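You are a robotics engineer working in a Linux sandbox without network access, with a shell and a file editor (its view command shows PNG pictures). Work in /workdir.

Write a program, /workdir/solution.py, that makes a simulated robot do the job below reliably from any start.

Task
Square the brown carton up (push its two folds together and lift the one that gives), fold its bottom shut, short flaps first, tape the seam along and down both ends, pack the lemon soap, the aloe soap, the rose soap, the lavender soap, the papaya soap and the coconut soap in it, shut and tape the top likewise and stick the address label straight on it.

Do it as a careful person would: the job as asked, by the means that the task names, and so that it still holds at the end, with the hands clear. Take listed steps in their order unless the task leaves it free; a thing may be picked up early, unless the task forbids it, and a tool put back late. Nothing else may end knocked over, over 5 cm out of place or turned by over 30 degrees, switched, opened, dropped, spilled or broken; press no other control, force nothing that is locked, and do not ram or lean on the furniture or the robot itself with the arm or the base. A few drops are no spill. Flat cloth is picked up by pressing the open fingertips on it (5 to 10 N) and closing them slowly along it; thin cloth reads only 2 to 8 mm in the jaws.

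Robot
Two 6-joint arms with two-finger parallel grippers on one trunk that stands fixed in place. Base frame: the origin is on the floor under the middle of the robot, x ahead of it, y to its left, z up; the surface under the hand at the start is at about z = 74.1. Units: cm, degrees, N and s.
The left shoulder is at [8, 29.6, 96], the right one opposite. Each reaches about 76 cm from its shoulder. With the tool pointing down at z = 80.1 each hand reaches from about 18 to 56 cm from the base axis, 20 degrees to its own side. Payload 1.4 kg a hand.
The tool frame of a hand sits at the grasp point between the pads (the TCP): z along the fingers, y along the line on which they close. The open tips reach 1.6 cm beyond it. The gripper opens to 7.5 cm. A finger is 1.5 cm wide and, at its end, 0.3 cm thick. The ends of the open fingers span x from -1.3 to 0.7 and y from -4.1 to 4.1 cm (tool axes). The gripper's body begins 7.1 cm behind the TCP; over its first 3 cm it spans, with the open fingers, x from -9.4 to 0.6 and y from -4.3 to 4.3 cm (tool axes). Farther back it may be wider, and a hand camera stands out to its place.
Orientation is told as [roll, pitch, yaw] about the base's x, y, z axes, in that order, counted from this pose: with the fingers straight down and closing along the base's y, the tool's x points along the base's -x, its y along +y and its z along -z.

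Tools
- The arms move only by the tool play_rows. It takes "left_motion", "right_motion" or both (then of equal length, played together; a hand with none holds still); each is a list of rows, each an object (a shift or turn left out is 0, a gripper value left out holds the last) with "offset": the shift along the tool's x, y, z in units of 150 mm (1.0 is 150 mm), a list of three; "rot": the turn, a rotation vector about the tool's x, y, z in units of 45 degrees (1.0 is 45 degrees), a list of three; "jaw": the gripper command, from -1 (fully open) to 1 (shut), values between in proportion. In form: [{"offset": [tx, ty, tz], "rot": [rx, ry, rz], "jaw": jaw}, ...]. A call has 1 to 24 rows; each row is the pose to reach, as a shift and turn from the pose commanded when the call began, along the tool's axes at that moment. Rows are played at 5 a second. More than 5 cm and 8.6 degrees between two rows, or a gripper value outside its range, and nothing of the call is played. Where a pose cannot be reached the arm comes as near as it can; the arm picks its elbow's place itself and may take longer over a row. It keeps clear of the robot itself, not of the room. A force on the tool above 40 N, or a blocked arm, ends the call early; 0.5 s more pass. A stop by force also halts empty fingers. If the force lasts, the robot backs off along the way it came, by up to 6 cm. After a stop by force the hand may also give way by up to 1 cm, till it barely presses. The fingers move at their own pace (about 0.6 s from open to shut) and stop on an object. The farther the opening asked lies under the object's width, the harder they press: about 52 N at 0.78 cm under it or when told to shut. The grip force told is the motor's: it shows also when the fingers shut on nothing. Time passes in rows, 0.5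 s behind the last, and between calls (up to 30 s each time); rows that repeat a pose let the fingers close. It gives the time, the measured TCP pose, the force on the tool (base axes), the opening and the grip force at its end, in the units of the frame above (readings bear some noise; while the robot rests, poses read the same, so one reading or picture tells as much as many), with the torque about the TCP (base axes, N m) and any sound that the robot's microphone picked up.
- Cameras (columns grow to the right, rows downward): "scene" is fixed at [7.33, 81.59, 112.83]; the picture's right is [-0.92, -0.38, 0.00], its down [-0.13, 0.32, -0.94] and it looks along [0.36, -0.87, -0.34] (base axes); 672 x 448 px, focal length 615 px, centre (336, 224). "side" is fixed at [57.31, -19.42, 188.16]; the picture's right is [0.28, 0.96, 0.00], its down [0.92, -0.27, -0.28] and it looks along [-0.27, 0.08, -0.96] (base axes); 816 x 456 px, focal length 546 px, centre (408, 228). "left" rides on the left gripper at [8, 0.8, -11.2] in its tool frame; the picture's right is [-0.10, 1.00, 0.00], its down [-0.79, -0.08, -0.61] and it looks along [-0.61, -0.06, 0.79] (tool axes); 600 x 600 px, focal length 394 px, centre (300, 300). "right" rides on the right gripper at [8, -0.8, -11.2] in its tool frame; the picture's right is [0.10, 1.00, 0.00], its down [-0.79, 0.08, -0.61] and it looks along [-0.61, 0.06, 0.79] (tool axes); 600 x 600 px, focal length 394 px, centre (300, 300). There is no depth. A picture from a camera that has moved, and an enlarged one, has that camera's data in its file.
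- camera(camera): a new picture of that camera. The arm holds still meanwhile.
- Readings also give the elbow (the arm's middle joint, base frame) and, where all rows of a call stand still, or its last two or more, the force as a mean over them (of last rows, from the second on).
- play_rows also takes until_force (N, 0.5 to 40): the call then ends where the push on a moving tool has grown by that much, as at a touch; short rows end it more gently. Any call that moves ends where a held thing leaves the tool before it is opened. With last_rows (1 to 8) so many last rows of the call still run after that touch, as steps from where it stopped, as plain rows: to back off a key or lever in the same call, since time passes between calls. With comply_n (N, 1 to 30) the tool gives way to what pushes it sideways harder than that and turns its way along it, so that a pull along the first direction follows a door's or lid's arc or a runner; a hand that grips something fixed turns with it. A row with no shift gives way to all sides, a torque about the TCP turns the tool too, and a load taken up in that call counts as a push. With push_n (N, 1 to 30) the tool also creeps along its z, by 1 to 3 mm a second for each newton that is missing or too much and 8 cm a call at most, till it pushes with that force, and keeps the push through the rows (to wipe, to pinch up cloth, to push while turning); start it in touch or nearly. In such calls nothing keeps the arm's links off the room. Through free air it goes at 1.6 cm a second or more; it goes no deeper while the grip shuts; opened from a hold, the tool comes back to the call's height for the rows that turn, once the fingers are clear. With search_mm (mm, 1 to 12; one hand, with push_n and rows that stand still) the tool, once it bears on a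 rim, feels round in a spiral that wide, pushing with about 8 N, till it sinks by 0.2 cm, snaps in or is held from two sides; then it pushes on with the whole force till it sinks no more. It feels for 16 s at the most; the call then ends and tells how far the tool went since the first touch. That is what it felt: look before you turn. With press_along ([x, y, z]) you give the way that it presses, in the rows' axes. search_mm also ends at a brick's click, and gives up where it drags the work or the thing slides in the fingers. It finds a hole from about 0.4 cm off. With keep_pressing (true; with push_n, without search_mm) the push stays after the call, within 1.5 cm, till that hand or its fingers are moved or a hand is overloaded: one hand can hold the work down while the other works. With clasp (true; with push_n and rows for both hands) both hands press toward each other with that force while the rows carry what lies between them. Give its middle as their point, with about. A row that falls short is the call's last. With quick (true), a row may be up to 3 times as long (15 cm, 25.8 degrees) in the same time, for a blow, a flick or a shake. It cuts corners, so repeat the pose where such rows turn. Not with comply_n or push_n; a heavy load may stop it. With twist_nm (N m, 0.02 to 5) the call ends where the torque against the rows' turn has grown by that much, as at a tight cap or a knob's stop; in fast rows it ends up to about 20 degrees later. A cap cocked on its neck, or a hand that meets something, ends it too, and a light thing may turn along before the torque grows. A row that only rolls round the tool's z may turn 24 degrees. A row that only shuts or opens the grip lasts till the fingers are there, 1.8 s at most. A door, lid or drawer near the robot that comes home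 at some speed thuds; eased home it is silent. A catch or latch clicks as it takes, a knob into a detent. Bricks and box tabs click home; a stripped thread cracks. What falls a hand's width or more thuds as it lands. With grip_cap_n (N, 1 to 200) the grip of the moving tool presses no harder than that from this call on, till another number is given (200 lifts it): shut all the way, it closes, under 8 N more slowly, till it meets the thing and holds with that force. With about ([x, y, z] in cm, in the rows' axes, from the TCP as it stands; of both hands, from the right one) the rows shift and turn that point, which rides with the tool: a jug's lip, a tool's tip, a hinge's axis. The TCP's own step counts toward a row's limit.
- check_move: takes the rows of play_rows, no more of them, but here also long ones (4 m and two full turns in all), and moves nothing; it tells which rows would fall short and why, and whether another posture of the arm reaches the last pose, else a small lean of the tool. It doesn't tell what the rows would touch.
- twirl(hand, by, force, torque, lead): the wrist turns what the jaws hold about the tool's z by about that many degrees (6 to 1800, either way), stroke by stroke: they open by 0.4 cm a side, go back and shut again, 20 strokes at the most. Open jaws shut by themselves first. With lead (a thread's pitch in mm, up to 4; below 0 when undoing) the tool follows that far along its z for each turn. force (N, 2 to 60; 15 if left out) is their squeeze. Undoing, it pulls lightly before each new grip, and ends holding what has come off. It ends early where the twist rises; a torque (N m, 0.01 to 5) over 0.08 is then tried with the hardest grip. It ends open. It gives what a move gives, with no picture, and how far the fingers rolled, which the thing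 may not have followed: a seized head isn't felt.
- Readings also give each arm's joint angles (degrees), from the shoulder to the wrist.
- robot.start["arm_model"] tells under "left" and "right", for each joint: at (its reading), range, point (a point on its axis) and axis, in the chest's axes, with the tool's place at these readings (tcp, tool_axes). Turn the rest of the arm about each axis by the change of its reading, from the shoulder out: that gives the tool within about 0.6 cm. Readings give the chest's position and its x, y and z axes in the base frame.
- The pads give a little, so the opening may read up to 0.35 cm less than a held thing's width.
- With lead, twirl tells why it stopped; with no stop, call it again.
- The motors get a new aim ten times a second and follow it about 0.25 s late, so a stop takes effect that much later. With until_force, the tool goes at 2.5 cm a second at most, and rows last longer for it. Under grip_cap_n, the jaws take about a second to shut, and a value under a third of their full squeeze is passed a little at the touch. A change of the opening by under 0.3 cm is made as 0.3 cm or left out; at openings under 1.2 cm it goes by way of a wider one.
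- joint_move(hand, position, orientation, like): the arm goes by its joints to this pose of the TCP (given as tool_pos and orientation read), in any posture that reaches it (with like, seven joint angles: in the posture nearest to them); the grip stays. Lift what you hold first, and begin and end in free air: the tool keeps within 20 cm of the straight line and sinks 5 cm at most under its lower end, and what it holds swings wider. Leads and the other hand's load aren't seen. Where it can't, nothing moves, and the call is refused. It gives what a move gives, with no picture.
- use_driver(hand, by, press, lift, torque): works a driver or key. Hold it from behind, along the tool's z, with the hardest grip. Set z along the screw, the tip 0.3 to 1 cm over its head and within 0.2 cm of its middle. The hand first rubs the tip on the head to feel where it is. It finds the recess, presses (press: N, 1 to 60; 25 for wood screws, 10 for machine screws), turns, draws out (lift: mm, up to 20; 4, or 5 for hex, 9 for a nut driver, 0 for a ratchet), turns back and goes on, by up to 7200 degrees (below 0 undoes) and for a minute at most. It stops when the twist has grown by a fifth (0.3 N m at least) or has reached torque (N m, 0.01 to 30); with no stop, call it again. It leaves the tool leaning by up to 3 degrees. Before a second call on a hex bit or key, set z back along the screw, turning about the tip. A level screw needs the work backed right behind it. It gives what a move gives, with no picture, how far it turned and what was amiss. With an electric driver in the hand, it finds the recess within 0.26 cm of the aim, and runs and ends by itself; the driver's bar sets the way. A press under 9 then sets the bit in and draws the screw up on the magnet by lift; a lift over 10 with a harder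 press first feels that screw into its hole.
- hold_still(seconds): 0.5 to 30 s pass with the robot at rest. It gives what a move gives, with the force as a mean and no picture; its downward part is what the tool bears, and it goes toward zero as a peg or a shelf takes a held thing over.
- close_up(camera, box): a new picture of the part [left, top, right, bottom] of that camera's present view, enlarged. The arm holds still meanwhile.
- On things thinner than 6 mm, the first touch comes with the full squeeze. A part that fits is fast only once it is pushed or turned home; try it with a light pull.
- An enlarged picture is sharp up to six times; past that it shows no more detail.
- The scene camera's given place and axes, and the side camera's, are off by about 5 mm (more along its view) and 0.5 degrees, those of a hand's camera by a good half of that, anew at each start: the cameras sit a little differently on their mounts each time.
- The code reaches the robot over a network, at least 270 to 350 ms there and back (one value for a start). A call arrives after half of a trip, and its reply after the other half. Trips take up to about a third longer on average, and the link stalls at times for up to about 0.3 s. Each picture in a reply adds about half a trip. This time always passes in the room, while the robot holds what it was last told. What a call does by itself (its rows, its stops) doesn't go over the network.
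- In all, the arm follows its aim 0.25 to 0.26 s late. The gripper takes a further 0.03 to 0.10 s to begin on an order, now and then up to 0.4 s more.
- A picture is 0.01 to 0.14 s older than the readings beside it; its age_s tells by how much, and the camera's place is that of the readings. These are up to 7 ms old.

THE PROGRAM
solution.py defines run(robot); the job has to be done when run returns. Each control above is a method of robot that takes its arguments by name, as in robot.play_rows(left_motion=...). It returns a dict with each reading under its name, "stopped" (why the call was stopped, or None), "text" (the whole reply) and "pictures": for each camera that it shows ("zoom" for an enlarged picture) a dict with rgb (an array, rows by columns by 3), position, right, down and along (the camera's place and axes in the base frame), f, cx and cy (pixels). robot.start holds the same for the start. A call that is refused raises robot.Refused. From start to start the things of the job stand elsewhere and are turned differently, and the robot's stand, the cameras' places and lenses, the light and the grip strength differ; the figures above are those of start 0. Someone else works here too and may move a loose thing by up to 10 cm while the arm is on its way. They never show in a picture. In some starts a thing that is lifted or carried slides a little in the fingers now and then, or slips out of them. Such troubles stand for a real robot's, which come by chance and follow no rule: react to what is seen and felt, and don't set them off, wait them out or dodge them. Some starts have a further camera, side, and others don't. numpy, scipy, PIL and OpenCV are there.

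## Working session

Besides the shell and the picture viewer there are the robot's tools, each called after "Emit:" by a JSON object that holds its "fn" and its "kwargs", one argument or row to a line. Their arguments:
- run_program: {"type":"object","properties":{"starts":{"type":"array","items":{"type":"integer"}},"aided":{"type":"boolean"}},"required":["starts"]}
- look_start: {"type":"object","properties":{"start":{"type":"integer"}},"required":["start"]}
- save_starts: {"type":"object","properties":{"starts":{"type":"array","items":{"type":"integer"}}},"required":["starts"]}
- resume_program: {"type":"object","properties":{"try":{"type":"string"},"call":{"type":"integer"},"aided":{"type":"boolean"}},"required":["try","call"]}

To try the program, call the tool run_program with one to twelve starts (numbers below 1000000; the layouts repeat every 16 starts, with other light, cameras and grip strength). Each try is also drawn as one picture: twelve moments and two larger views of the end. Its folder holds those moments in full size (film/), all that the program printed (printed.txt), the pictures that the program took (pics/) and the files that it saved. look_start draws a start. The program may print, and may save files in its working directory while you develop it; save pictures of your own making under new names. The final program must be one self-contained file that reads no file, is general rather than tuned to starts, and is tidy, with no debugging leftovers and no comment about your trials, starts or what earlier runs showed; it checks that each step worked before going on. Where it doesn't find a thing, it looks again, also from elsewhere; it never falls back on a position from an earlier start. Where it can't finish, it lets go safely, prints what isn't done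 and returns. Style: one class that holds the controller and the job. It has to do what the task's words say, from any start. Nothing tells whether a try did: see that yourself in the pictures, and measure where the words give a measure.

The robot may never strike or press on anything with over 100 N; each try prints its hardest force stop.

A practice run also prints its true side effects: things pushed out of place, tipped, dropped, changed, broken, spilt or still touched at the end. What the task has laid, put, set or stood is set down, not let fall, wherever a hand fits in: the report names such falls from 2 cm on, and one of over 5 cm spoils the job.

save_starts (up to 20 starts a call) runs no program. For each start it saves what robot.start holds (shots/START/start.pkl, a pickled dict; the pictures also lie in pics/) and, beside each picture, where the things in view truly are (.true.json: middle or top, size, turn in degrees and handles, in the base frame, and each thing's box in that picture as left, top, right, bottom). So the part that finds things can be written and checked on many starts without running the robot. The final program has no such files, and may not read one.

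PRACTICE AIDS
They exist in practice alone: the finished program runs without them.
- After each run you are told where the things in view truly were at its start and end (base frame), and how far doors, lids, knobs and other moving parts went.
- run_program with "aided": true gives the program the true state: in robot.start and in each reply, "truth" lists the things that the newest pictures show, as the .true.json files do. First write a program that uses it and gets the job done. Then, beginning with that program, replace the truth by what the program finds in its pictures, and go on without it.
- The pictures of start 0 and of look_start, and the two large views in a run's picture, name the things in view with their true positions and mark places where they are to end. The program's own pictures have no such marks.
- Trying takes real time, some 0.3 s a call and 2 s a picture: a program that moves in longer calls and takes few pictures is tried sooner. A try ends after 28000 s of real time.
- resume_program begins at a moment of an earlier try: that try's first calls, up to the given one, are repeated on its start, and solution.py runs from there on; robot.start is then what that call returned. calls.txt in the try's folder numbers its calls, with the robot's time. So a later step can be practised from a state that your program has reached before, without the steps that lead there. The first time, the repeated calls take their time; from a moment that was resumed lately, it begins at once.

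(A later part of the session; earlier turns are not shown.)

```bash
cd /workdir && ls && wc -l src/*.py
```

```text
build.py
dev
last.sh
mont.py
pics
runs
shots
solution.py
src
start0
tmp
  133 src/a_geometry.py
  124 src/b_arm.py
   63 src/c_things.py
  268 src/d_sight.py
  168 src/e_control.py
   42 src/f_survey.py
  140 src/h_flaps.py
   38 src/i_tape.py
   59 src/j_turn.py
   50 src/k_soaps.py
 1085 total
```

```bash
cd /workdir && cat build.py && cat src/a_geometry.py src/b_arm.py src/c_things.py
```

```text
"""build.py : concatenates src/*.py into dev/sol.py"""
import glob
parts=[open(f).read().rstrip('\n') for f in sorted(glob.glob('/workdir/src/[a-z]_*.py'))]
out=parts[0]
for p in parts[1:]: out+=('\n\n' if p.startswith('    ') else '\n\n\n')+p
open('/workdir/dev/sol.py','w').write(out+'\n')
"""Squares a carton up, tapes its bottom, packs six soaps, tapes its top and labels it.

Units are cm, degrees and N. Poses are 4 x 4 matrices in the base frame. The geometry
functions also take stacks of values, so that many candidate motions are rated at once.
"""
import re
from itertools import combinations
from types import SimpleNamespace

import cv2
import numpy as np
from scipy.optimize import least_squares
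from scipy.spatial.transform import Rotation

X, Y, Z = np.eye(3)


# Geometry

def vec(*values):
    return np.stack(np.broadcast_arrays(*values), -1).astype(float)


def norm(vectors):
    return np.linalg.norm(vectors, axis=-1)


def unit(vectors):
    return vectors / np.maximum(norm(vectors), 1e-12)[..., None]


def sind(angle):
    return np.sin(np.radians(angle))


def cosd(angle):
    return np.cos(np.radians(angle))


def atan2d(y, x):
    return np.degrees(np.arctan2(y, x))


def wrap(angle, period=360.0):
    return (angle + period / 2) % period - period / 2


def mix(a, b, share):
    return a + (b - a) * np.clip(share, 0, 1)


def from_rotvec(degrees):
    degrees = np.asarray(degrees, float)
    return Rotation.from_rotvec(np.radians(degrees).reshape(-1, 3)).as_matrix().reshape(degrees.shape + (3,))


def rotvec(matrix):
    turns = Rotation.from_matrix(matrix[..., :3, :3].reshape(-1, 3, 3)).as_rotvec()
    return np.degrees(turns).reshape(matrix.shape[:-2] + (3,))


def pose(position=(0, 0, 0), axes=np.eye(3)):
    position = np.asarray(position, float)
    matrix = np.zeros(np.broadcast_shapes(position.shape[:-1], axes.shape[:-2]) + (4, 4))
    matrix[..., :3, :3], matrix[..., :3, 3], matrix[..., 3, 3] = axes[..., :3, :3], position, 1
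    return matrix


def shift(x=0, y=0, z=0):
    return pose(vec(x, y, z))


def turn(x=0, y=0, z=0):
    """A turn by this rotation vector."""
    return pose(axes=from_rotvec(vec(x, y, z)))


def place(matrix):
    return matrix[..., :3, 3]


def heading(matrix, axis=0):
    return atan2d(matrix[..., 1, axis], matrix[..., 0, axis])


def inverse(matrix):
    return np.linalg.inv(matrix)


def apply(matrix, points):
    return (matrix[..., :3, :3] @ np.asarray(points, float)[..., None])[..., 0] + place(matrix)


def blend(a, b, share):
    axes = a[:3, :3] @ from_rotvec(share * rotvec(inverse(a) @ b))
    return pose(place(a) + share * (place(b) - place(a)), axes)


def apart(a, b):
    """Distance and angle between two poses."""
    return norm(place(a) - place(b)), norm(rotvec(inverse(a) @ b))


def block(frame, xs, ys, zs):
    """A cuboid between these bounds of a frame, as its middle's pose and its half sizes."""
    bounds = np.array([xs, ys, zs], float)
    return frame @ pose(bounds.mean(1)), np.ptp(bounds, axis=1) / 2


def block_gaps(points, blocks):
    """Signed distance of each point of some point sets from the nearest block."""
    points = np.swapaxes(points, -1, -2).astype(np.float32)
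    gaps = np.full(points.shape[:-2] + points.shape[-1:], 99, np.float32)
    for middle, half in blocks:
        back = inverse(middle).astype(np.float32)
        over = np.abs(back[..., :3, :3] @ points + back[..., :3, 3:]) - half[:, None].astype(np.float32)
        gaps = np.minimum(gaps, np.sqrt((np.maximum(over, 0) ** 2).sum(-2)) + np.minimum(over.max(-2), 0))
    return gaps


def search(cost, bounds, count=160, rounds=7):
    """Cross-entropy search. The cost takes one column of values for each pair of bounds."""
    random = np.random.default_rng(0)
    low, high = np.array(bounds, float).T
    trials = random.uniform(low, high, (2 * count, len(low)))
    trials[0] = (low + high) / 2
    for _ in range(rounds):
        costs = cost(*trials.T[:, :, None])
        elite = trials[np.argsort(costs)[:count // 10]]
        spread = elite.std(0) + (high - low) / 100
        trials = np.clip(random.normal(elite[random.integers(4, size=count)], 0.7 * spread), low, high)
        trials[:4] = elite[:4]
    return elite[0], costs.min()
# The arms

SIDE = {"left": 1.0, "right": -1.0}
OTHER = {"left": "right", "right": "left"}
DOWNWARD = turn(y=180)
JOINT_RANGE = np.array([[-148, 173], [-88, 118], [2, 175], [-88, 88], [2, 178], [-118, 118]], float)
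JOINT_STIFFNESS = vec(80, 80, 80, 10, 10, 10)
UPPER_ARM, FOREARM, FOREARM_BEND, WRIST_LINK = 26.4, 25.22, 13.76, 7.4
KNUCKLE = vec(-4.4, 0, -16.63)
TIP = vec(-0.3, 0, 1.6)
WIDE_OPEN = 7.5
NO_BALLS = np.zeros((0, 4))
FINGER_BALLS = np.array([
    [0.1, 0.2, 1.1, 0.5], [-1, 0.2, 1.1, 0.5], [0, 0.4, -0.5, 0.6], [-2.2, 0.4, -0.5, 0.6],
    [-0.2, 0.7, -2.1, 0.8], [-3.3, 0.7, -2.1, 0.8], [-0.4, 0.9, -3.8, 1], [-2.8, 0.9, -3.8, 1],
    [-5.1, 0.9, -3.8, 1], [-0.7, 1.2, -5.8, 1.3], [-4.2, 1.2, -5.8, 1.3], [-7.8, 1.2, -5.8, 1.3]])
PALM_BALLS = np.array(
    [[x, y, -8.8, 2.1] for x in (-1.1, -4.4, -7.7) for y in (-2.6, 2.6)]
    + [[-1.1, 0, -8.8, 2], [-7.7, 0, -10, 2.3], [-4.4, 0, -12.5, 3.2], [-4.4, 0, -16.6, 3.4]]
    + [[x, 0, -12.8, 0.9] for x in (1, 3.5, 6)] + [[8.7, 0, -12, 1.8]])
SURVEY_POSTURES = np.array([
    [25, 15, 85, 65, 45, 100], [60, -30, 100, 70, 85, 90], [25, -5, 120, 65, 110, 100], [45, -35, 125, 40, 105, 20],
    [20, -35, 120, 70, 90, 0], [-15, 15, 120, 70, 40, -10], [-45, -5, 115, 75, 60, -95], [40, 20, 105, 65, 130, -75],
    [70, -35, 110, 70, 130, -90], [65, -15, 85, 70, 120, -95], [10, -5, 105, 75, 135, -95], [-15, 5, 95, 65, 120, -90],
    [-5, -25, 110, 70, 125, -90]], float)


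def arm_joints(hand, tool):
    """Joint angles for a tool pose, and the degrees left to the nearest stop."""
    side = SIDE[hand]
    x, y, z = np.moveaxis(apply(tool, KNUCKLE) - vec(6, 30 * side, 96), -1, 0)
    local = turn(z=-atan2d(y, x)) @ tool @ DOWNWARD
    pitch = atan2d(local[..., 0, 2], local[..., 2, 2])
    roll = -np.degrees(np.arcsin(np.clip(local[..., 1, 2], -1, 1)))
    spin = atan2d(local[..., 1, 0], local[..., 1, 1])
    out, up = np.hypot(x, y) - 2 + WRIST_LINK * sind(pitch), z + WRIST_LINK * cosd(pitch)
    stretch = (out**2 + up**2 - UPPER_ARM**2 - FOREARM**2) / (2 * UPPER_ARM * FOREARM)
    bend = np.degrees(np.arccos(np.clip(stretch, -1, 1)))
    q2 = atan2d(out, up) - atan2d(FOREARM * sind(bend), UPPER_ARM + FOREARM * cosd(bend))
    q3 = bend + FOREARM_BEND
    joints = vec(-side * atan2d(y, x), q2, q3, wrap(pitch + 180 - q2 - q3), 90 + side * roll, side * spin)
    return joints, np.minimum(joint_margin(joints), (0.985 - stretch) * 150)


def joint_margin(joints):
    return np.minimum(joints - JOINT_RANGE[:, 0], JOINT_RANGE[:, 1] - joints).min(-1)


def arm_chain(hand, joints):
    """The tool pose, and points along the upper arm, the forearm and the wrist."""
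    side = SIDE[hand]
    q1, q2, q3, q4, q5, q6 = np.moveaxis(joints, -1, 0)

    def along(angle):
        return vec(sind(angle) * cosd(q1), -side * sind(angle) * sind(q1), cosd(angle))

    shoulder = vec(6, 30 * side, 96) + 2 * along(90)
    wrist = shoulder + UPPER_ARM * along(q2) + FOREARM * along(q2 + q3 - FOREARM_BEND)
    knuckle = wrist + WRIST_LINK * along(q2 + q3 + q4)
    axes = turn(z=-side * q1) @ turn(y=q2 + q3 + q4 - 180) @ turn(x=side * (q5 - 90)) @ turn(z=side * q6)
    links = [shoulder + length * along(q2) for length in (13, 20, 26)]
    links += [wrist - length * along(q2 + q3) for length in (0, 4, 8, 12, 16, 21)]
    links.append(knuckle + 6 * along(q2 + q3 + q4 - 90))
    return pose(knuckle, axes @ DOWNWARD) @ pose(-KNUCKLE), np.stack(links, -2)


def arm_balls(hand, joints, opening, load=NO_BALLS):
    """Centres and radii of balls that cover an arm, with their distances from the fingertips."""
    tool, links = arm_chain(hand, joints)
    finger = FINGER_BALLS + vec(0, opening / 2, 0, 0)
    balls = np.r_[finger, finger * vec(1, -1, 1, 1), PALM_BALLS, load]
    centres = balls[:, :3] @ np.swapaxes(tool[..., :3, :3], -1, -2) + place(tool)[..., None, :]
    count = links.shape[-2]
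    return (np.concatenate([centres, links], -2), np.r_[balls[:, 3], [3.8] * count],
            np.r_[np.abs(balls[:, 2] - TIP[2]), [20] * count])


def pressing(hand, tool, force, point=TIP):
    """The command under which the soft arm, held at this pose, exerts a force at a point of the tool."""
    joints = arm_joints(hand, tool)[0]
    here = apply(arm_chain(hand, joints)[0], point)
    nudged = apply(arm_chain(hand, joints[..., None, :] + 0.01 * np.eye(6))[0], point)
    levers = (nudged - here[..., None, :]) / 100 / np.radians(0.01)
    torques = (levers * np.asarray(force, float)[..., None, :]).sum(-1)
    return arm_chain(hand, joints + np.degrees(torques / JOINT_STIFFNESS))[0]


def fingertip(point, lean_x, lean_y, yaw):
    """The tool pose with the fingertips at a point, pointing down and leaning toward +x and +y."""
    return pose(point, turn(lean_y, -lean_x) @ turn(z=yaw) @ DOWNWARD) @ pose(-TIP)


# The errors of a camera are 18 numbers: shift and turn of its mount, then, if it rides on an arm,
# the offsets of the six joints, and shift and turn of the arm's foot.

ERROR_SIZES = np.r_[0.15, 0.15, 0.5, 0.2, 0.2, 0.2, 0.4, 0.5, 0.5, 2, 2, 2, 0.6, 0.6, 0.5, 0.4, 0.8, 0.4]
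JOINT_PLAY = vec(0.16, 0.07, 0.07, 0.1, 0.1, 0.1)
JOINT_SAG = vec(0, 0.25, 0.25, 1.1, 1.9, 0) / 30


def nudge(values):
    return pose(values[..., :3], from_rotvec(values[..., 3:6]))


def arm_errors(hand, joints, errors):
    """By how much the joints truly stand off their readings, and how the whole arm is displaced."""
    heights = apply(arm_chain(hand, joints[..., None, :] + 0.01 * np.eye(7, 6))[0], (-3, 0, -10))[..., 2]
    levers = (heights[..., :6] - heights[..., 6:]) / np.radians(0.01)
    foot = shift(6, 30 * SIDE[hand], 96)
    return errors[..., 6:12] - JOINT_SAG * levers, foot @ nudge(errors[..., 12:]) @ inverse(foot)


def true_tool(hand, tool, errors):
    """Where a tool truly is that the robot reads at this pose."""
    joints = arm_joints(hand, tool)[0]
    offsets, displaced = arm_errors(hand, joints, errors)
    return displaced @ arm_chain(hand, joints + offsets)[0]


def told_tool(hand, tool, errors):
    """What to command, short of the joints' stops, so that a tool truly gets to this pose."""
    offsets, displaced = arm_errors(hand, arm_joints(hand, tool)[0], errors)
    joints = arm_joints(hand, inverse(displaced) @ tool)[0] - offsets
    return arm_chain(hand, np.clip(joints, JOINT_RANGE[:, 0] + [1, 1, 22, 1, 1, 1], JOINT_RANGE[:, 1] - 1))[0]
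# The things. The carton's frame lies in its middle: x along the long walls, z toward the top.

LENGTH, WIDTH, HALF_HEIGHT, FLAP, BOARD = 22.0, 16.0, 5.1, 8.0, 0.36
FRONT, LEFT, BACK, RIGHT = range(4)
BOTTOM, TOP = range(2)
ROBOT_BLOCKS = [block(pose(), (-10, 14), (-42, 42), (84.5, 89.5)), block(pose(), (-2.5, 2.5), (-2.5, 2.5), (89, 200))]


def wall_frame(wall, shear=90):
    """A frame in the middle of a wall's inner face: x along it, y into the carton."""
    x, y, yaw = ((WIDTH / 2 * cosd(shear), -WIDTH / 2 * sind(shear), 0), (LENGTH / 2, 0, 180 - shear))[wall % 2]
    return turn(z=180 * (wall // 2)) @ shift(x, y) @ turn(z=yaw)


def flap_frame(wall, end, angle, shear=90):
    """A frame on a flap's crease: x along it, y toward the flap's inner side, z to its free edge."""
    crease = HALF_HEIGHT - BOARD * (wall % 2)
    return wall_frame(wall, shear) @ turn(y=180 * (end == BOTTOM)) @ shift(z=crease) @ turn(x=-angle)


def half_span(wall):
    return (LENGTH, WIDTH)[wall % 2] / 2


def lying(ground, shear):
    """The carton's pose when its front wall lies on a frame's origin, with the top flaps toward that frame's x."""
    return ground @ pose((0, 0, BOARD), np.c_[Y, Z, X]) @ inverse(wall_frame(FRONT, shear))


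def carton_blocks(carton, shear, flaps):
    """The walls by their number, and the flaps by end and wall."""
    blocks = {}
    for wall in range(4):
        half = half_span(wall)
        blocks[wall] = block(carton @ wall_frame(wall, shear), (-half, half), (-BOARD, 0), (-HALF_HEIGHT, HALF_HEIGHT))
        for end in (BOTTOM, TOP):
            frame = carton @ flap_frame(wall, end, flaps[end][wall], shear)
            blocks[end, wall] = block(frame, (BOARD - half, half - BOARD), (-BOARD, 0), (0, FLAP))
    return blocks


# The gun's frame lies in its handle: x toward the roller, z up as it lies on its side.

ROLL, ROLLER, ROLLER_RADIUS, GUN_WEIGHT = vec(12.5, 2.5, 0), vec(23.3, -3.25, 0), 1.25, 4.3
GUN_BALLS = np.array([[*ROLL + 3 * vec(cosd(angle), sind(angle), 0), 3] for angle in range(0, 360, 60)]
                     + [[-4.5, 0, 0, 1.8], [5, 0, 0, 1.8], [19, -1.5, 0, 2.5], [22.8, -2.6, -1.5, 1.4], [22.8, -2.6, 1.5, 1.4]])


def gun_grasp(along, lean, reverse=False):
    return shift(along, 0, -0.4) @ turn(y=180 - lean) @ turn(z=180 * reverse)


def gun_shape(gun):
    """The handle, the core of the roll and the roller."""
    return [block(gun, (-6, 6.8), (-1.1, 1.1), (-1.6, 1.6)), block(gun @ pose(ROLL), (-3.8, 3.8), (-3.8, 3.8), (-2.4, 2.4)),
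            block(gun @ pose(ROLLER), (-1, 1), (-1, 1), (-2.6, 2.6))]


def gun_blocks(gun):
    return [block(gun, (-6, 7), (-1.1, 1.1), (-3, 1.6)), block(gun, (7, 24.5), (-4.5, 8), (-3, 3))]


SOAPS = ("lemon", "aloe", "rose", "lavender", "papaya", "coconut")
```

```bash
cd /workdir && cat src/d_sight.py src/f_survey.py
```

```text
# Pictures. A view has the camera's name, rgb, frame (x right, y down), f, centre and the map "free".

def told_frame(picture):
    axes = np.c_[picture["right"], picture["down"], picture["along"]]
    return pose(picture["position"], Rotation.from_matrix(axes).as_matrix())


def project(view, points):
    local = (np.asarray(points) - place(view.frame)) @ view.frame[:3, :3]
    depth = local[..., 2:]
    return np.where(depth > 1, local[..., :2] / np.maximum(depth, 1) * view.f + view.centre, -1e4)


def rays(view, pixels):
    """Directions in the camera's axes."""
    return unit(vec(*np.moveaxis(pixels - view.centre, -1, 0), view.f))


def pick(image, pixels, *layers):
    """The image's values at these pixels; beyond it, those of its rim."""
    columns, rows = np.moveaxis(np.rint(pixels).astype(int), -1, 0)
    return image[(np.clip(rows, 0, image.shape[0] - 1), np.clip(columns, 0, image.shape[1] - 1), *layers)]


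def first_hit(eye, points, blocks):
    """The share of the way from the eye to each point at which a block is met."""
    points = np.swapaxes(points - eye, -1, -2).astype(np.float32)
    nearest = np.full(points.shape[:-2] + points.shape[-1:], 999, np.float32)
    for middle, half in blocks:
        back = np.swapaxes(middle[..., :3, :3], -1, -2).astype(np.float32)
        pace = 1 / (back @ points + np.float32(1e-9))
        level = back @ (place(middle) - eye).astype(np.float32)[..., None] * pace
        margin = np.abs((half - 0.04).astype(np.float32)[..., None] * pace)
        enter, leave = (level - margin).max(-2), (level + margin).min(-2)
        nearest = np.where((enter < leave) & (enter > 0), np.minimum(enter, nearest), nearest)
    return nearest


def free_range(view, blocks, balls, hulls):
    """How far each pixel sees before it meets a block or a ball; zero in the hulls of some sets of points."""
    height, width = view.rgb.shape[:2]
    eye = place(view.frame)
    sights = rays(view, vec(*np.meshgrid(np.arange(2, width, 4), np.arange(2, height, 4)))) @ view.frame[:3, :3].T
    passing = sights @ (balls[:, :3] - eye).T
    met = (passing > 0) & (norm(balls[:, :3] - eye)**2 - passing**2 < balls[:, 3]**2)
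    free = np.minimum(np.where(met, passing, 999).min(-1, initial=999), first_hit(eye, eye + sights, blocks))
    free = cv2.resize(free.astype(np.float32), (width, height), interpolation=cv2.INTER_NEAREST)
    for points in hulls:
        cv2.fillConvexPoly(free, cv2.convexHull(project(view, points).astype(np.int32)), 0)
    free[[0, -1]] = free[:, [0, -1]] = 0
    return cv2.erode(free, np.ones((11, 11)))


def gripper_hulls(opening):
    finger = np.array([(x, opening / 2 + y, z) for back, thick, z in ((-1.3, 0.4, 1.7), (-9.4, 3.1, -7))
                       for x in (back, 0.7) for y in (0, thick)])
    return finger, finger * vec(1, -1, 1), vec(*np.meshgrid((-10, 0.8), (-9, 9), (-6.1, -11))).reshape(8, 3)


def match_features(views):
    """Spots that show in two views: the views' numbers and the rays to them."""
    sift, features, matches = cv2.SIFT_create(1500, contrastThreshold=0.01), [], []
    for index, view in enumerate(views):
        grey = cv2.cvtColor(view.rgb, cv2.COLOR_RGB2GRAY)
        grey = cv2.convertScaleAbs(grey, alpha=240 / max(np.percentile(grey, 99), 60))
        spots, looks = sift.detectAndCompute(grey, (view.free > 200).astype(np.uint8))
        if len(spots) > 20:
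            features.append((index, rays(view, np.array([spot.pt for spot in spots])), unit(np.sqrt(looks))))
    for (i, rays_i, looks_i), (j, rays_j, looks_j) in combinations(features, 2):
        unlike = 1 - looks_i @ looks_j.T
        best, second = np.partition(unlike, 1, axis=1)[:, :2].T
        partner = unlike.argmin(1)
        good = (best < 0.62 * second) & (unlike.argmin(0)[partner] == np.arange(len(partner)))
        if good.sum() >= 8:
            matches += [(i, j, a, b) for a, b in zip(rays_i[good], rays_j[partner[good]])]
    return [np.array(column) for column in zip(*matches)]


def true_frame(view, errors):
    frame = view.told @ nudge(errors)
    return true_tool(view.camera, view.tool, errors) @ inverse(view.tool) @ frame if view.camera in SIDE else frame


def adjust(views):
    """Finds the cameras' errors under which the rays to matching spots meet, and sets the views' frames.

    Gives the errors by camera, the places of the spots, and how many of them bear out each camera.
    """
    first, second, first_rays, second_rays = match_features(views)
    cameras = sorted({view.camera for view in views})
    sizes = np.r_[np.concatenate([ERROR_SIZES * (1 if camera in SIDE else 1.5) for camera in cameras]),
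                  np.tile(JOINT_PLAY, len(views))]
    spread = np.zeros((len(views), 18, len(sizes)))
    for index, view in enumerate(views):
        spread[index] = np.eye(18, len(sizes), 18 * cameras.index(view.camera))
        spread[index, 6:12] += np.eye(6, len(sizes), 18 * len(cameras) + 6 * index)

    def sights(frames, others):
        return (apply(frames[first], first_rays) - place(frames[first]), place(frames[first]),
                apply(others[second], second_rays) - place(others[second]), place(others[second]))

    def misses(frames, others):
        a, start, b, other_start = sights(frames, others)
        line = unit(other_start - start)
        return 400 * (np.cross(a, b) * line).sum(-1) / (np.hypot(norm(np.cross(a, line)), norm(np.cross(b, line))) + 1e-9)

    values, rows = np.zeros(len(sizes)), np.arange(len(first))
    for pixels in (30, 20, 12, 8, 5, 3, 2, 1.5, 1, 1, 0.8, 0.8, 0.8):
        *nudged, frames = np.stack([true_frame(view, errors + 1e-3 * np.eye(19, 18))
                                    for view, errors in zip(views, spread @ values)], 1)
        miss, slopes = misses(frames, frames), np.zeros((len(first), len(views), 18))
        for index, moved in enumerate(nudged):
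            slopes[rows, first, index] = (misses(moved, frames) - miss) / 1e-3
            slopes[rows, second, index] = (misses(frames, moved) - miss) / 1e-3
        slopes = slopes.reshape(len(first), -1) @ spread.reshape(-1, len(sizes))
        weighted = slopes.T / (pixels + miss**2 / pixels)**2
        values -= np.linalg.solve(weighted @ slopes + np.diag(sizes**-2), weighted @ miss + values / sizes**2)
    for view, frame in zip(views, frames):
        view.frame = frame
    a, start, b, other_start = sights(frames, frames)
    across = np.cross(a, b)
    depth = (np.cross(other_start - start, b) * across).sum(-1) / (norm(across)**2 + 1e-12)
    good = (np.abs(miss) < 0.8) & (depth > 10) & (depth < 250 * norm(across))
    names = np.array([view.camera for view in views])
    support = {camera: (names[np.r_[first[good], second[good]]] == camera).sum() for camera in cameras}
    return dict(zip(cameras, values[:18 * len(cameras)].reshape(-1, 18))), (start + depth[:, None] * a)[good], support


# Finding things. A shape is a list of blocks. Its marks are points in a block's own measure, -1 to 1 each way:
# (block, point, axis, weight) on an edge that runs along that axis, or (block, point, colour, weight) on a face.

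COLOURS = {  # hue, saturation and brightness, each from and to
    "lemon": (44, 75, 33, 110, 50, 110), "aloe": (80, 160, 18, 110, 35, 110), "rose": (-55, 0, 11, 50, 52, 110),
    "lavender": (238, 292, 14, 110, 42, 110), "papaya": (18, 41, 45, 110, 60, 110), "coconut": (-99, 399, -9, 19, 60, 110),
    "paper": (-99, 399, -9, 21, 58, 110), "red": (-16, 14, 42, 110, 30, 110), "tape": (19, 40, 53, 110, 20, 110),
    "dark": (-99, 399, -9, 30, -9, 46), "card": (18, 48, 20, 110, 12, 110)}


def colour_map(view, colour):
    """From 0 to 1, how well each pixel has this colour."""
    if colour not in view.maps:
        hue, saturation, value = cv2.split(cv2.cvtColor(
            (cv2.GaussianBlur(view.rgb, (0, 0), 1) / view.cast / 255).astype(np.float32), cv2.COLOR_RGB2HSV))
        channels = (hue + 60) % 360 - 60, 100 * saturation, 100 * np.minimum(value, 1)
        view.maps[colour] = np.prod([np.clip(0.5 + np.minimum(channel - low, high - channel) / 8, 0, 1) for channel, (low, high)
                                     in zip(channels, np.reshape(COLOURS[colour], (3, 2)))], 0).astype(np.float16)
    return view.maps[colour]


def edge_map(view):
    """For each of twelve directions, the distance in half pixels to the nearest straight edge that runs so."""
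    if "edges" not in view.maps:
        light, *tints = cv2.split(cv2.cvtColor(view.rgb.astype(np.float32) / 255, cv2.COLOR_RGB2Lab))
        channels = [light * 2.55] + [128 + 3 * (cv2.GaussianBlur(tint, (0, 0), 1) - 10) for tint in tints]
        detector = cv2.createLineSegmentDetector(scale=0.7, quant=0.8)
        found = [detector.detect(np.clip(channel, 0, 255).astype(np.uint8))[0] for channel in channels]
        lines = np.concatenate([np.zeros((0, 2, 2))] + [part.reshape(-1, 2, 2) for part in found if part is not None])
        runs = lines[:, 1] - lines[:, 0]
        layers = []
        for direction in range(0, 180, 15):
            chosen = (np.abs(wrap(atan2d(runs[:, 1], runs[:, 0]) - direction, 180)) < 13) & (norm(runs) > 14)
            drawing = cv2.polylines(np.ones(light.shape, np.uint8), list(np.rint(lines[chosen]).astype(np.int32)), False, 0)
            layers.append(np.minimum(2 * np.minimum(cv2.distanceTransform(drawing, cv2.DIST_L2, 3), 200), 255).astype(np.uint8))
        view.maps["edges"] = np.stack(layers, -1)
    return view.maps["edges"]


def line_marks(index, start, end, count, weight=1.0, colour=None):
    """Marks spread along a line: an edge, or a stripe of a colour."""
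    kind = colour or int(np.argmax(np.abs(np.subtract(end, start))))
    return [(index, mix(vec(*start), vec(*end), (step + 0.5) / count), kind, weight) for step in range(count)]


def agreement(views, blocks, marks, blur):
    """For a stack of shapes and each mark: in how many views it can be seen, and in how many it is borne out."""
    index, spots, kinds, _ = map(list, zip(*marks))
    frames = np.stack(np.broadcast_arrays(*[middle @ pose(axes=half[..., None] * np.eye(3)) for middle, half in blocks]), -3)
    points = apply(frames[..., index, :, :], np.array(spots))
    edges = [number for number, kind in enumerate(kinds) if kind not in COLOURS]
    runs = unit(np.swapaxes(frames, -1, -2)[..., :3][..., [index[n] for n in edges], [kinds[n] for n in edges], :])
    seen, borne = 0.0, 0.0
    for view in views:
        eye, pixels = place(view.frame), project(view, points)
        distance = norm(points - eye)
        shown = (pick(view.free, pixels) > distance).astype(float)
        if not shown.any():
            continue
        shown *= first_hit(eye, points, blocks) > 1
        proof = np.zeros(shown.shape)
        for colour in COLOURS.keys() & set(kinds):
            chosen = [kind == colour for kind in kinds]
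            proof[..., chosen] = pick(colour_map(view, colour), pixels[..., chosen, :])
        if edges:
            size = distance[..., edges] / view.f
            run = project(view, points[..., edges, :] + 0.1 * runs) - pixels[..., edges, :]
            layer = np.rint(atan2d(run[..., 1], run[..., 0]) / 15).astype(int) % 12
            proof[..., edges] = 1 / (1 + (pick(edge_map(view), pixels[..., edges, :], layer) / 2 / (blur / size + 0.5))**2)
            shown[..., edges] *= np.minimum(10 * norm(run) * size, 1)
        seen, borne = seen + shown, borne + shown * proof
    return seen + np.zeros(points.shape[:-1]), borne + np.zeros(points.shape[:-1])


def fit(views, shape, marks, guess, bounds, tries=1500):
    """The values within their bounds for which a shape agrees best with the views, and the share of it borne out."""
    random = np.random.default_rng(0)
    low, high = np.array(bounds, float).T
    weights = np.array([mark[3] for mark in marks])

    def scores(trials, blur):
        parts = np.array_split(trials.reshape(-1, len(low)), 1 + trials.size // len(low) * len(marks) // 60000)
        sums = [(borne - 0.3 * seen) @ weights for seen, borne in (agreement(views, shape(*part.T), marks, blur) for part in parts)]
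        return np.concatenate(sums).reshape(trials.shape[:-1]) - (((trials - guess) / (high - low + 1e-9))**2).sum(-1)

    trials = mix(np.array(guess, float), random.uniform(low, high, (tries, len(low))), np.linspace(0, 3, tries)[:, None])
    best = trials[np.argsort(-scores(trials, 1.2))]
    for blur, keep in zip(np.geomspace(1.2, 0.15, 26), np.geomspace(16, 1, 26).astype(int)):
        parents = best[:keep, None]
        size = (len(parents), 160 // keep, len(low))
        steps = random.normal(size=size) * (high - low) * blur / 12 * random.lognormal(0, 1, size[:2])[..., None]
        trials = parents + steps * (random.random(size) < 0.5)
        trials = np.clip(np.where(random.random(size) < 0.3 / len(low), random.uniform(low, high, size), trials), low, high)
        trials[:, 0] = parents[:, 0]
        rated = scores(trials, blur)
        best = trials[np.arange(len(trials)), rated.argmax(1)][np.argsort(-rated.max(1))]
    seen, borne = agreement(views, shape(*best[0]), marks, 0.3)
    return best[0], borne @ weights / max(seen @ weights, 0.3 * weights.sum())


def carton_marks():
    marks = []
    for index, name in enumerate(carton_blocks(pose(), 90, np.zeros((2, 4)))):
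        for side in (-1, 1):
            marks += line_marks(index, (-1, side, 0), (1, side, 0), 2, 0.5, "card")
            if name in range(4):
                marks += line_marks(index, (side, -1, -1), (side, -1, 1), 3, 0.7)
                marks += line_marks(index, (-1, -1, side), (1, -1, side), 4, 0.7)
            else:
                marks += line_marks(index, (-1, side, 1), (1, side, 1), 4, 0.8)
                marks += [(index, vec(side, face, up), 2, 0.6) for face, up in ((1, -0.7), (-1, -0.2), (1, 0.3), (-1, 0.8))]
    return marks


def rim_marks(index, along, across, weight=1.0):
    """The four edges of a block's upper face."""
    return [mark for side in (-1, 1) for mark in line_marks(index, (-1, side, 1), (1, side, 1), along, weight)
            + line_marks(index, (side, -1, 1), (side, 1, 1), across, weight)]


def soap_marks(name):
    marks = rim_marks(0, 4, 3)
    for side in (-1, 1):
        marks += line_marks(0, (0.48 * side, -1, 1), (0.48 * side, 1, 1), 3, 0.2 if name == "coconut" else 1)
        marks += line_marks(0, (0.75 * side, -1, 1), (0.75 * side, 1, 1), 3, 2, name)
        marks += line_marks(0, (0.39 * side, -1, 1), (0.39 * side, 1, 1), 3, 0.7, "paper")
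    return marks


def label_marks():
    return rim_marks(0, 6, 4) + [mark for side in (-0.9, 0.9) for mark in line_marks(0, (-1, side, 1), (1, side, 1), 5, 1, "paper")]


def gun_marks():
    marks = rim_marks(0, 5, 1, 0.6) + line_marks(2, (0, -0.5, 1), (0, 0.5, 1), 2, 1, "dark")
    for side in (-0.6, 0.6):
        marks += line_marks(0, (-1, side, 1), (1, side, 1), 6, 1, "red")
    for radius, colour in ((0.4, "red"), (0.83, "red"), (1.08, "tape"), (1.33, "tape")):
        marks += [(1, vec(radius * cosd(angle), radius * sind(angle), 1), colour, 0.6) for angle in range(0, 360, 45)]
    return marks
    # Looking

    def see(self, camera, target=None, radius=22):
        """A new view. That of a fixed camera is enlarged round the target."""
        if camera in SIDE:
            picture = self.call("camera", camera=camera)["pictures"][camera]
        else:
            whole = self.view(camera, self.fixed[camera])
            size = vec(*whole.rgb.shape[1::-1])
            half = size * min(0.5, whole.f * radius / norm(target - place(whole.frame)) / size[1])
            middle = np.clip(project(whole, target), half, size - half)
            box = np.r_[middle - half, middle + half].astype(int).tolist()
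            picture = self.call("close_up", camera=camera, box=box)["pictures"]["zoom"]
        return self.view(camera, picture)

    def view(self, camera, picture):
        view = SimpleNamespace(camera=camera, rgb=np.ascontiguousarray(picture["rgb"], np.uint8), f=picture["f"],
                               centre=vec(picture["cx"], picture["cy"]) - 0.5, told=told_frame(picture),
                               tool=self.reading.get(camera))
        view.frame = true_frame(view, self.errors[camera])
        balls = np.concatenate([np.c_[self.balls(hand)[:2]] + vec(0, 0, 0, 0.8) for hand in SIDE if hand != camera])
        hulls = [apply(self.at[camera], points) for points in gripper_hulls(self.width[camera])] if camera in SIDE else []
        view.clear = clear_mask(view, balls, hulls)
        return view

    def survey(self):
        """Looks the table over from many postures. That also shows how far the readings are off."""
        low = min(place(tool)[2] for tool in self.at.values())
        unknown = [block(pose(), (0, 150), (-150, 150), (0, min(88, low - 6))), block(pose(), (46, 150), (-45, 45), (0, 104))]
        views = []
        self.travel("left", self.rest("left"), 0, ROBOT_BLOCKS + unknown)
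        for hand in ("right", "left"):
            for tool in arm_chain(hand, SURVEY_POSTURES)[0]:
                self.travel(hand, tool, 0, ROBOT_BLOCKS + unknown)
                views.append(self.see(hand))
        views += [self.see(camera, vec(48, -5, 80), 40) for camera in self.fixed]
        self.errors, spots, support = adjust(views)
        self.log(support, *[f"\n{camera} {errors.round(2).tolist()}" for camera, errors in self.errors.items()])
        for hand in SIDE:
            self.at[hand] = true_tool(hand, self.reading[hand], self.errors[hand])
            self.note_command(hand, self.command[hand])
        return views, spots
```

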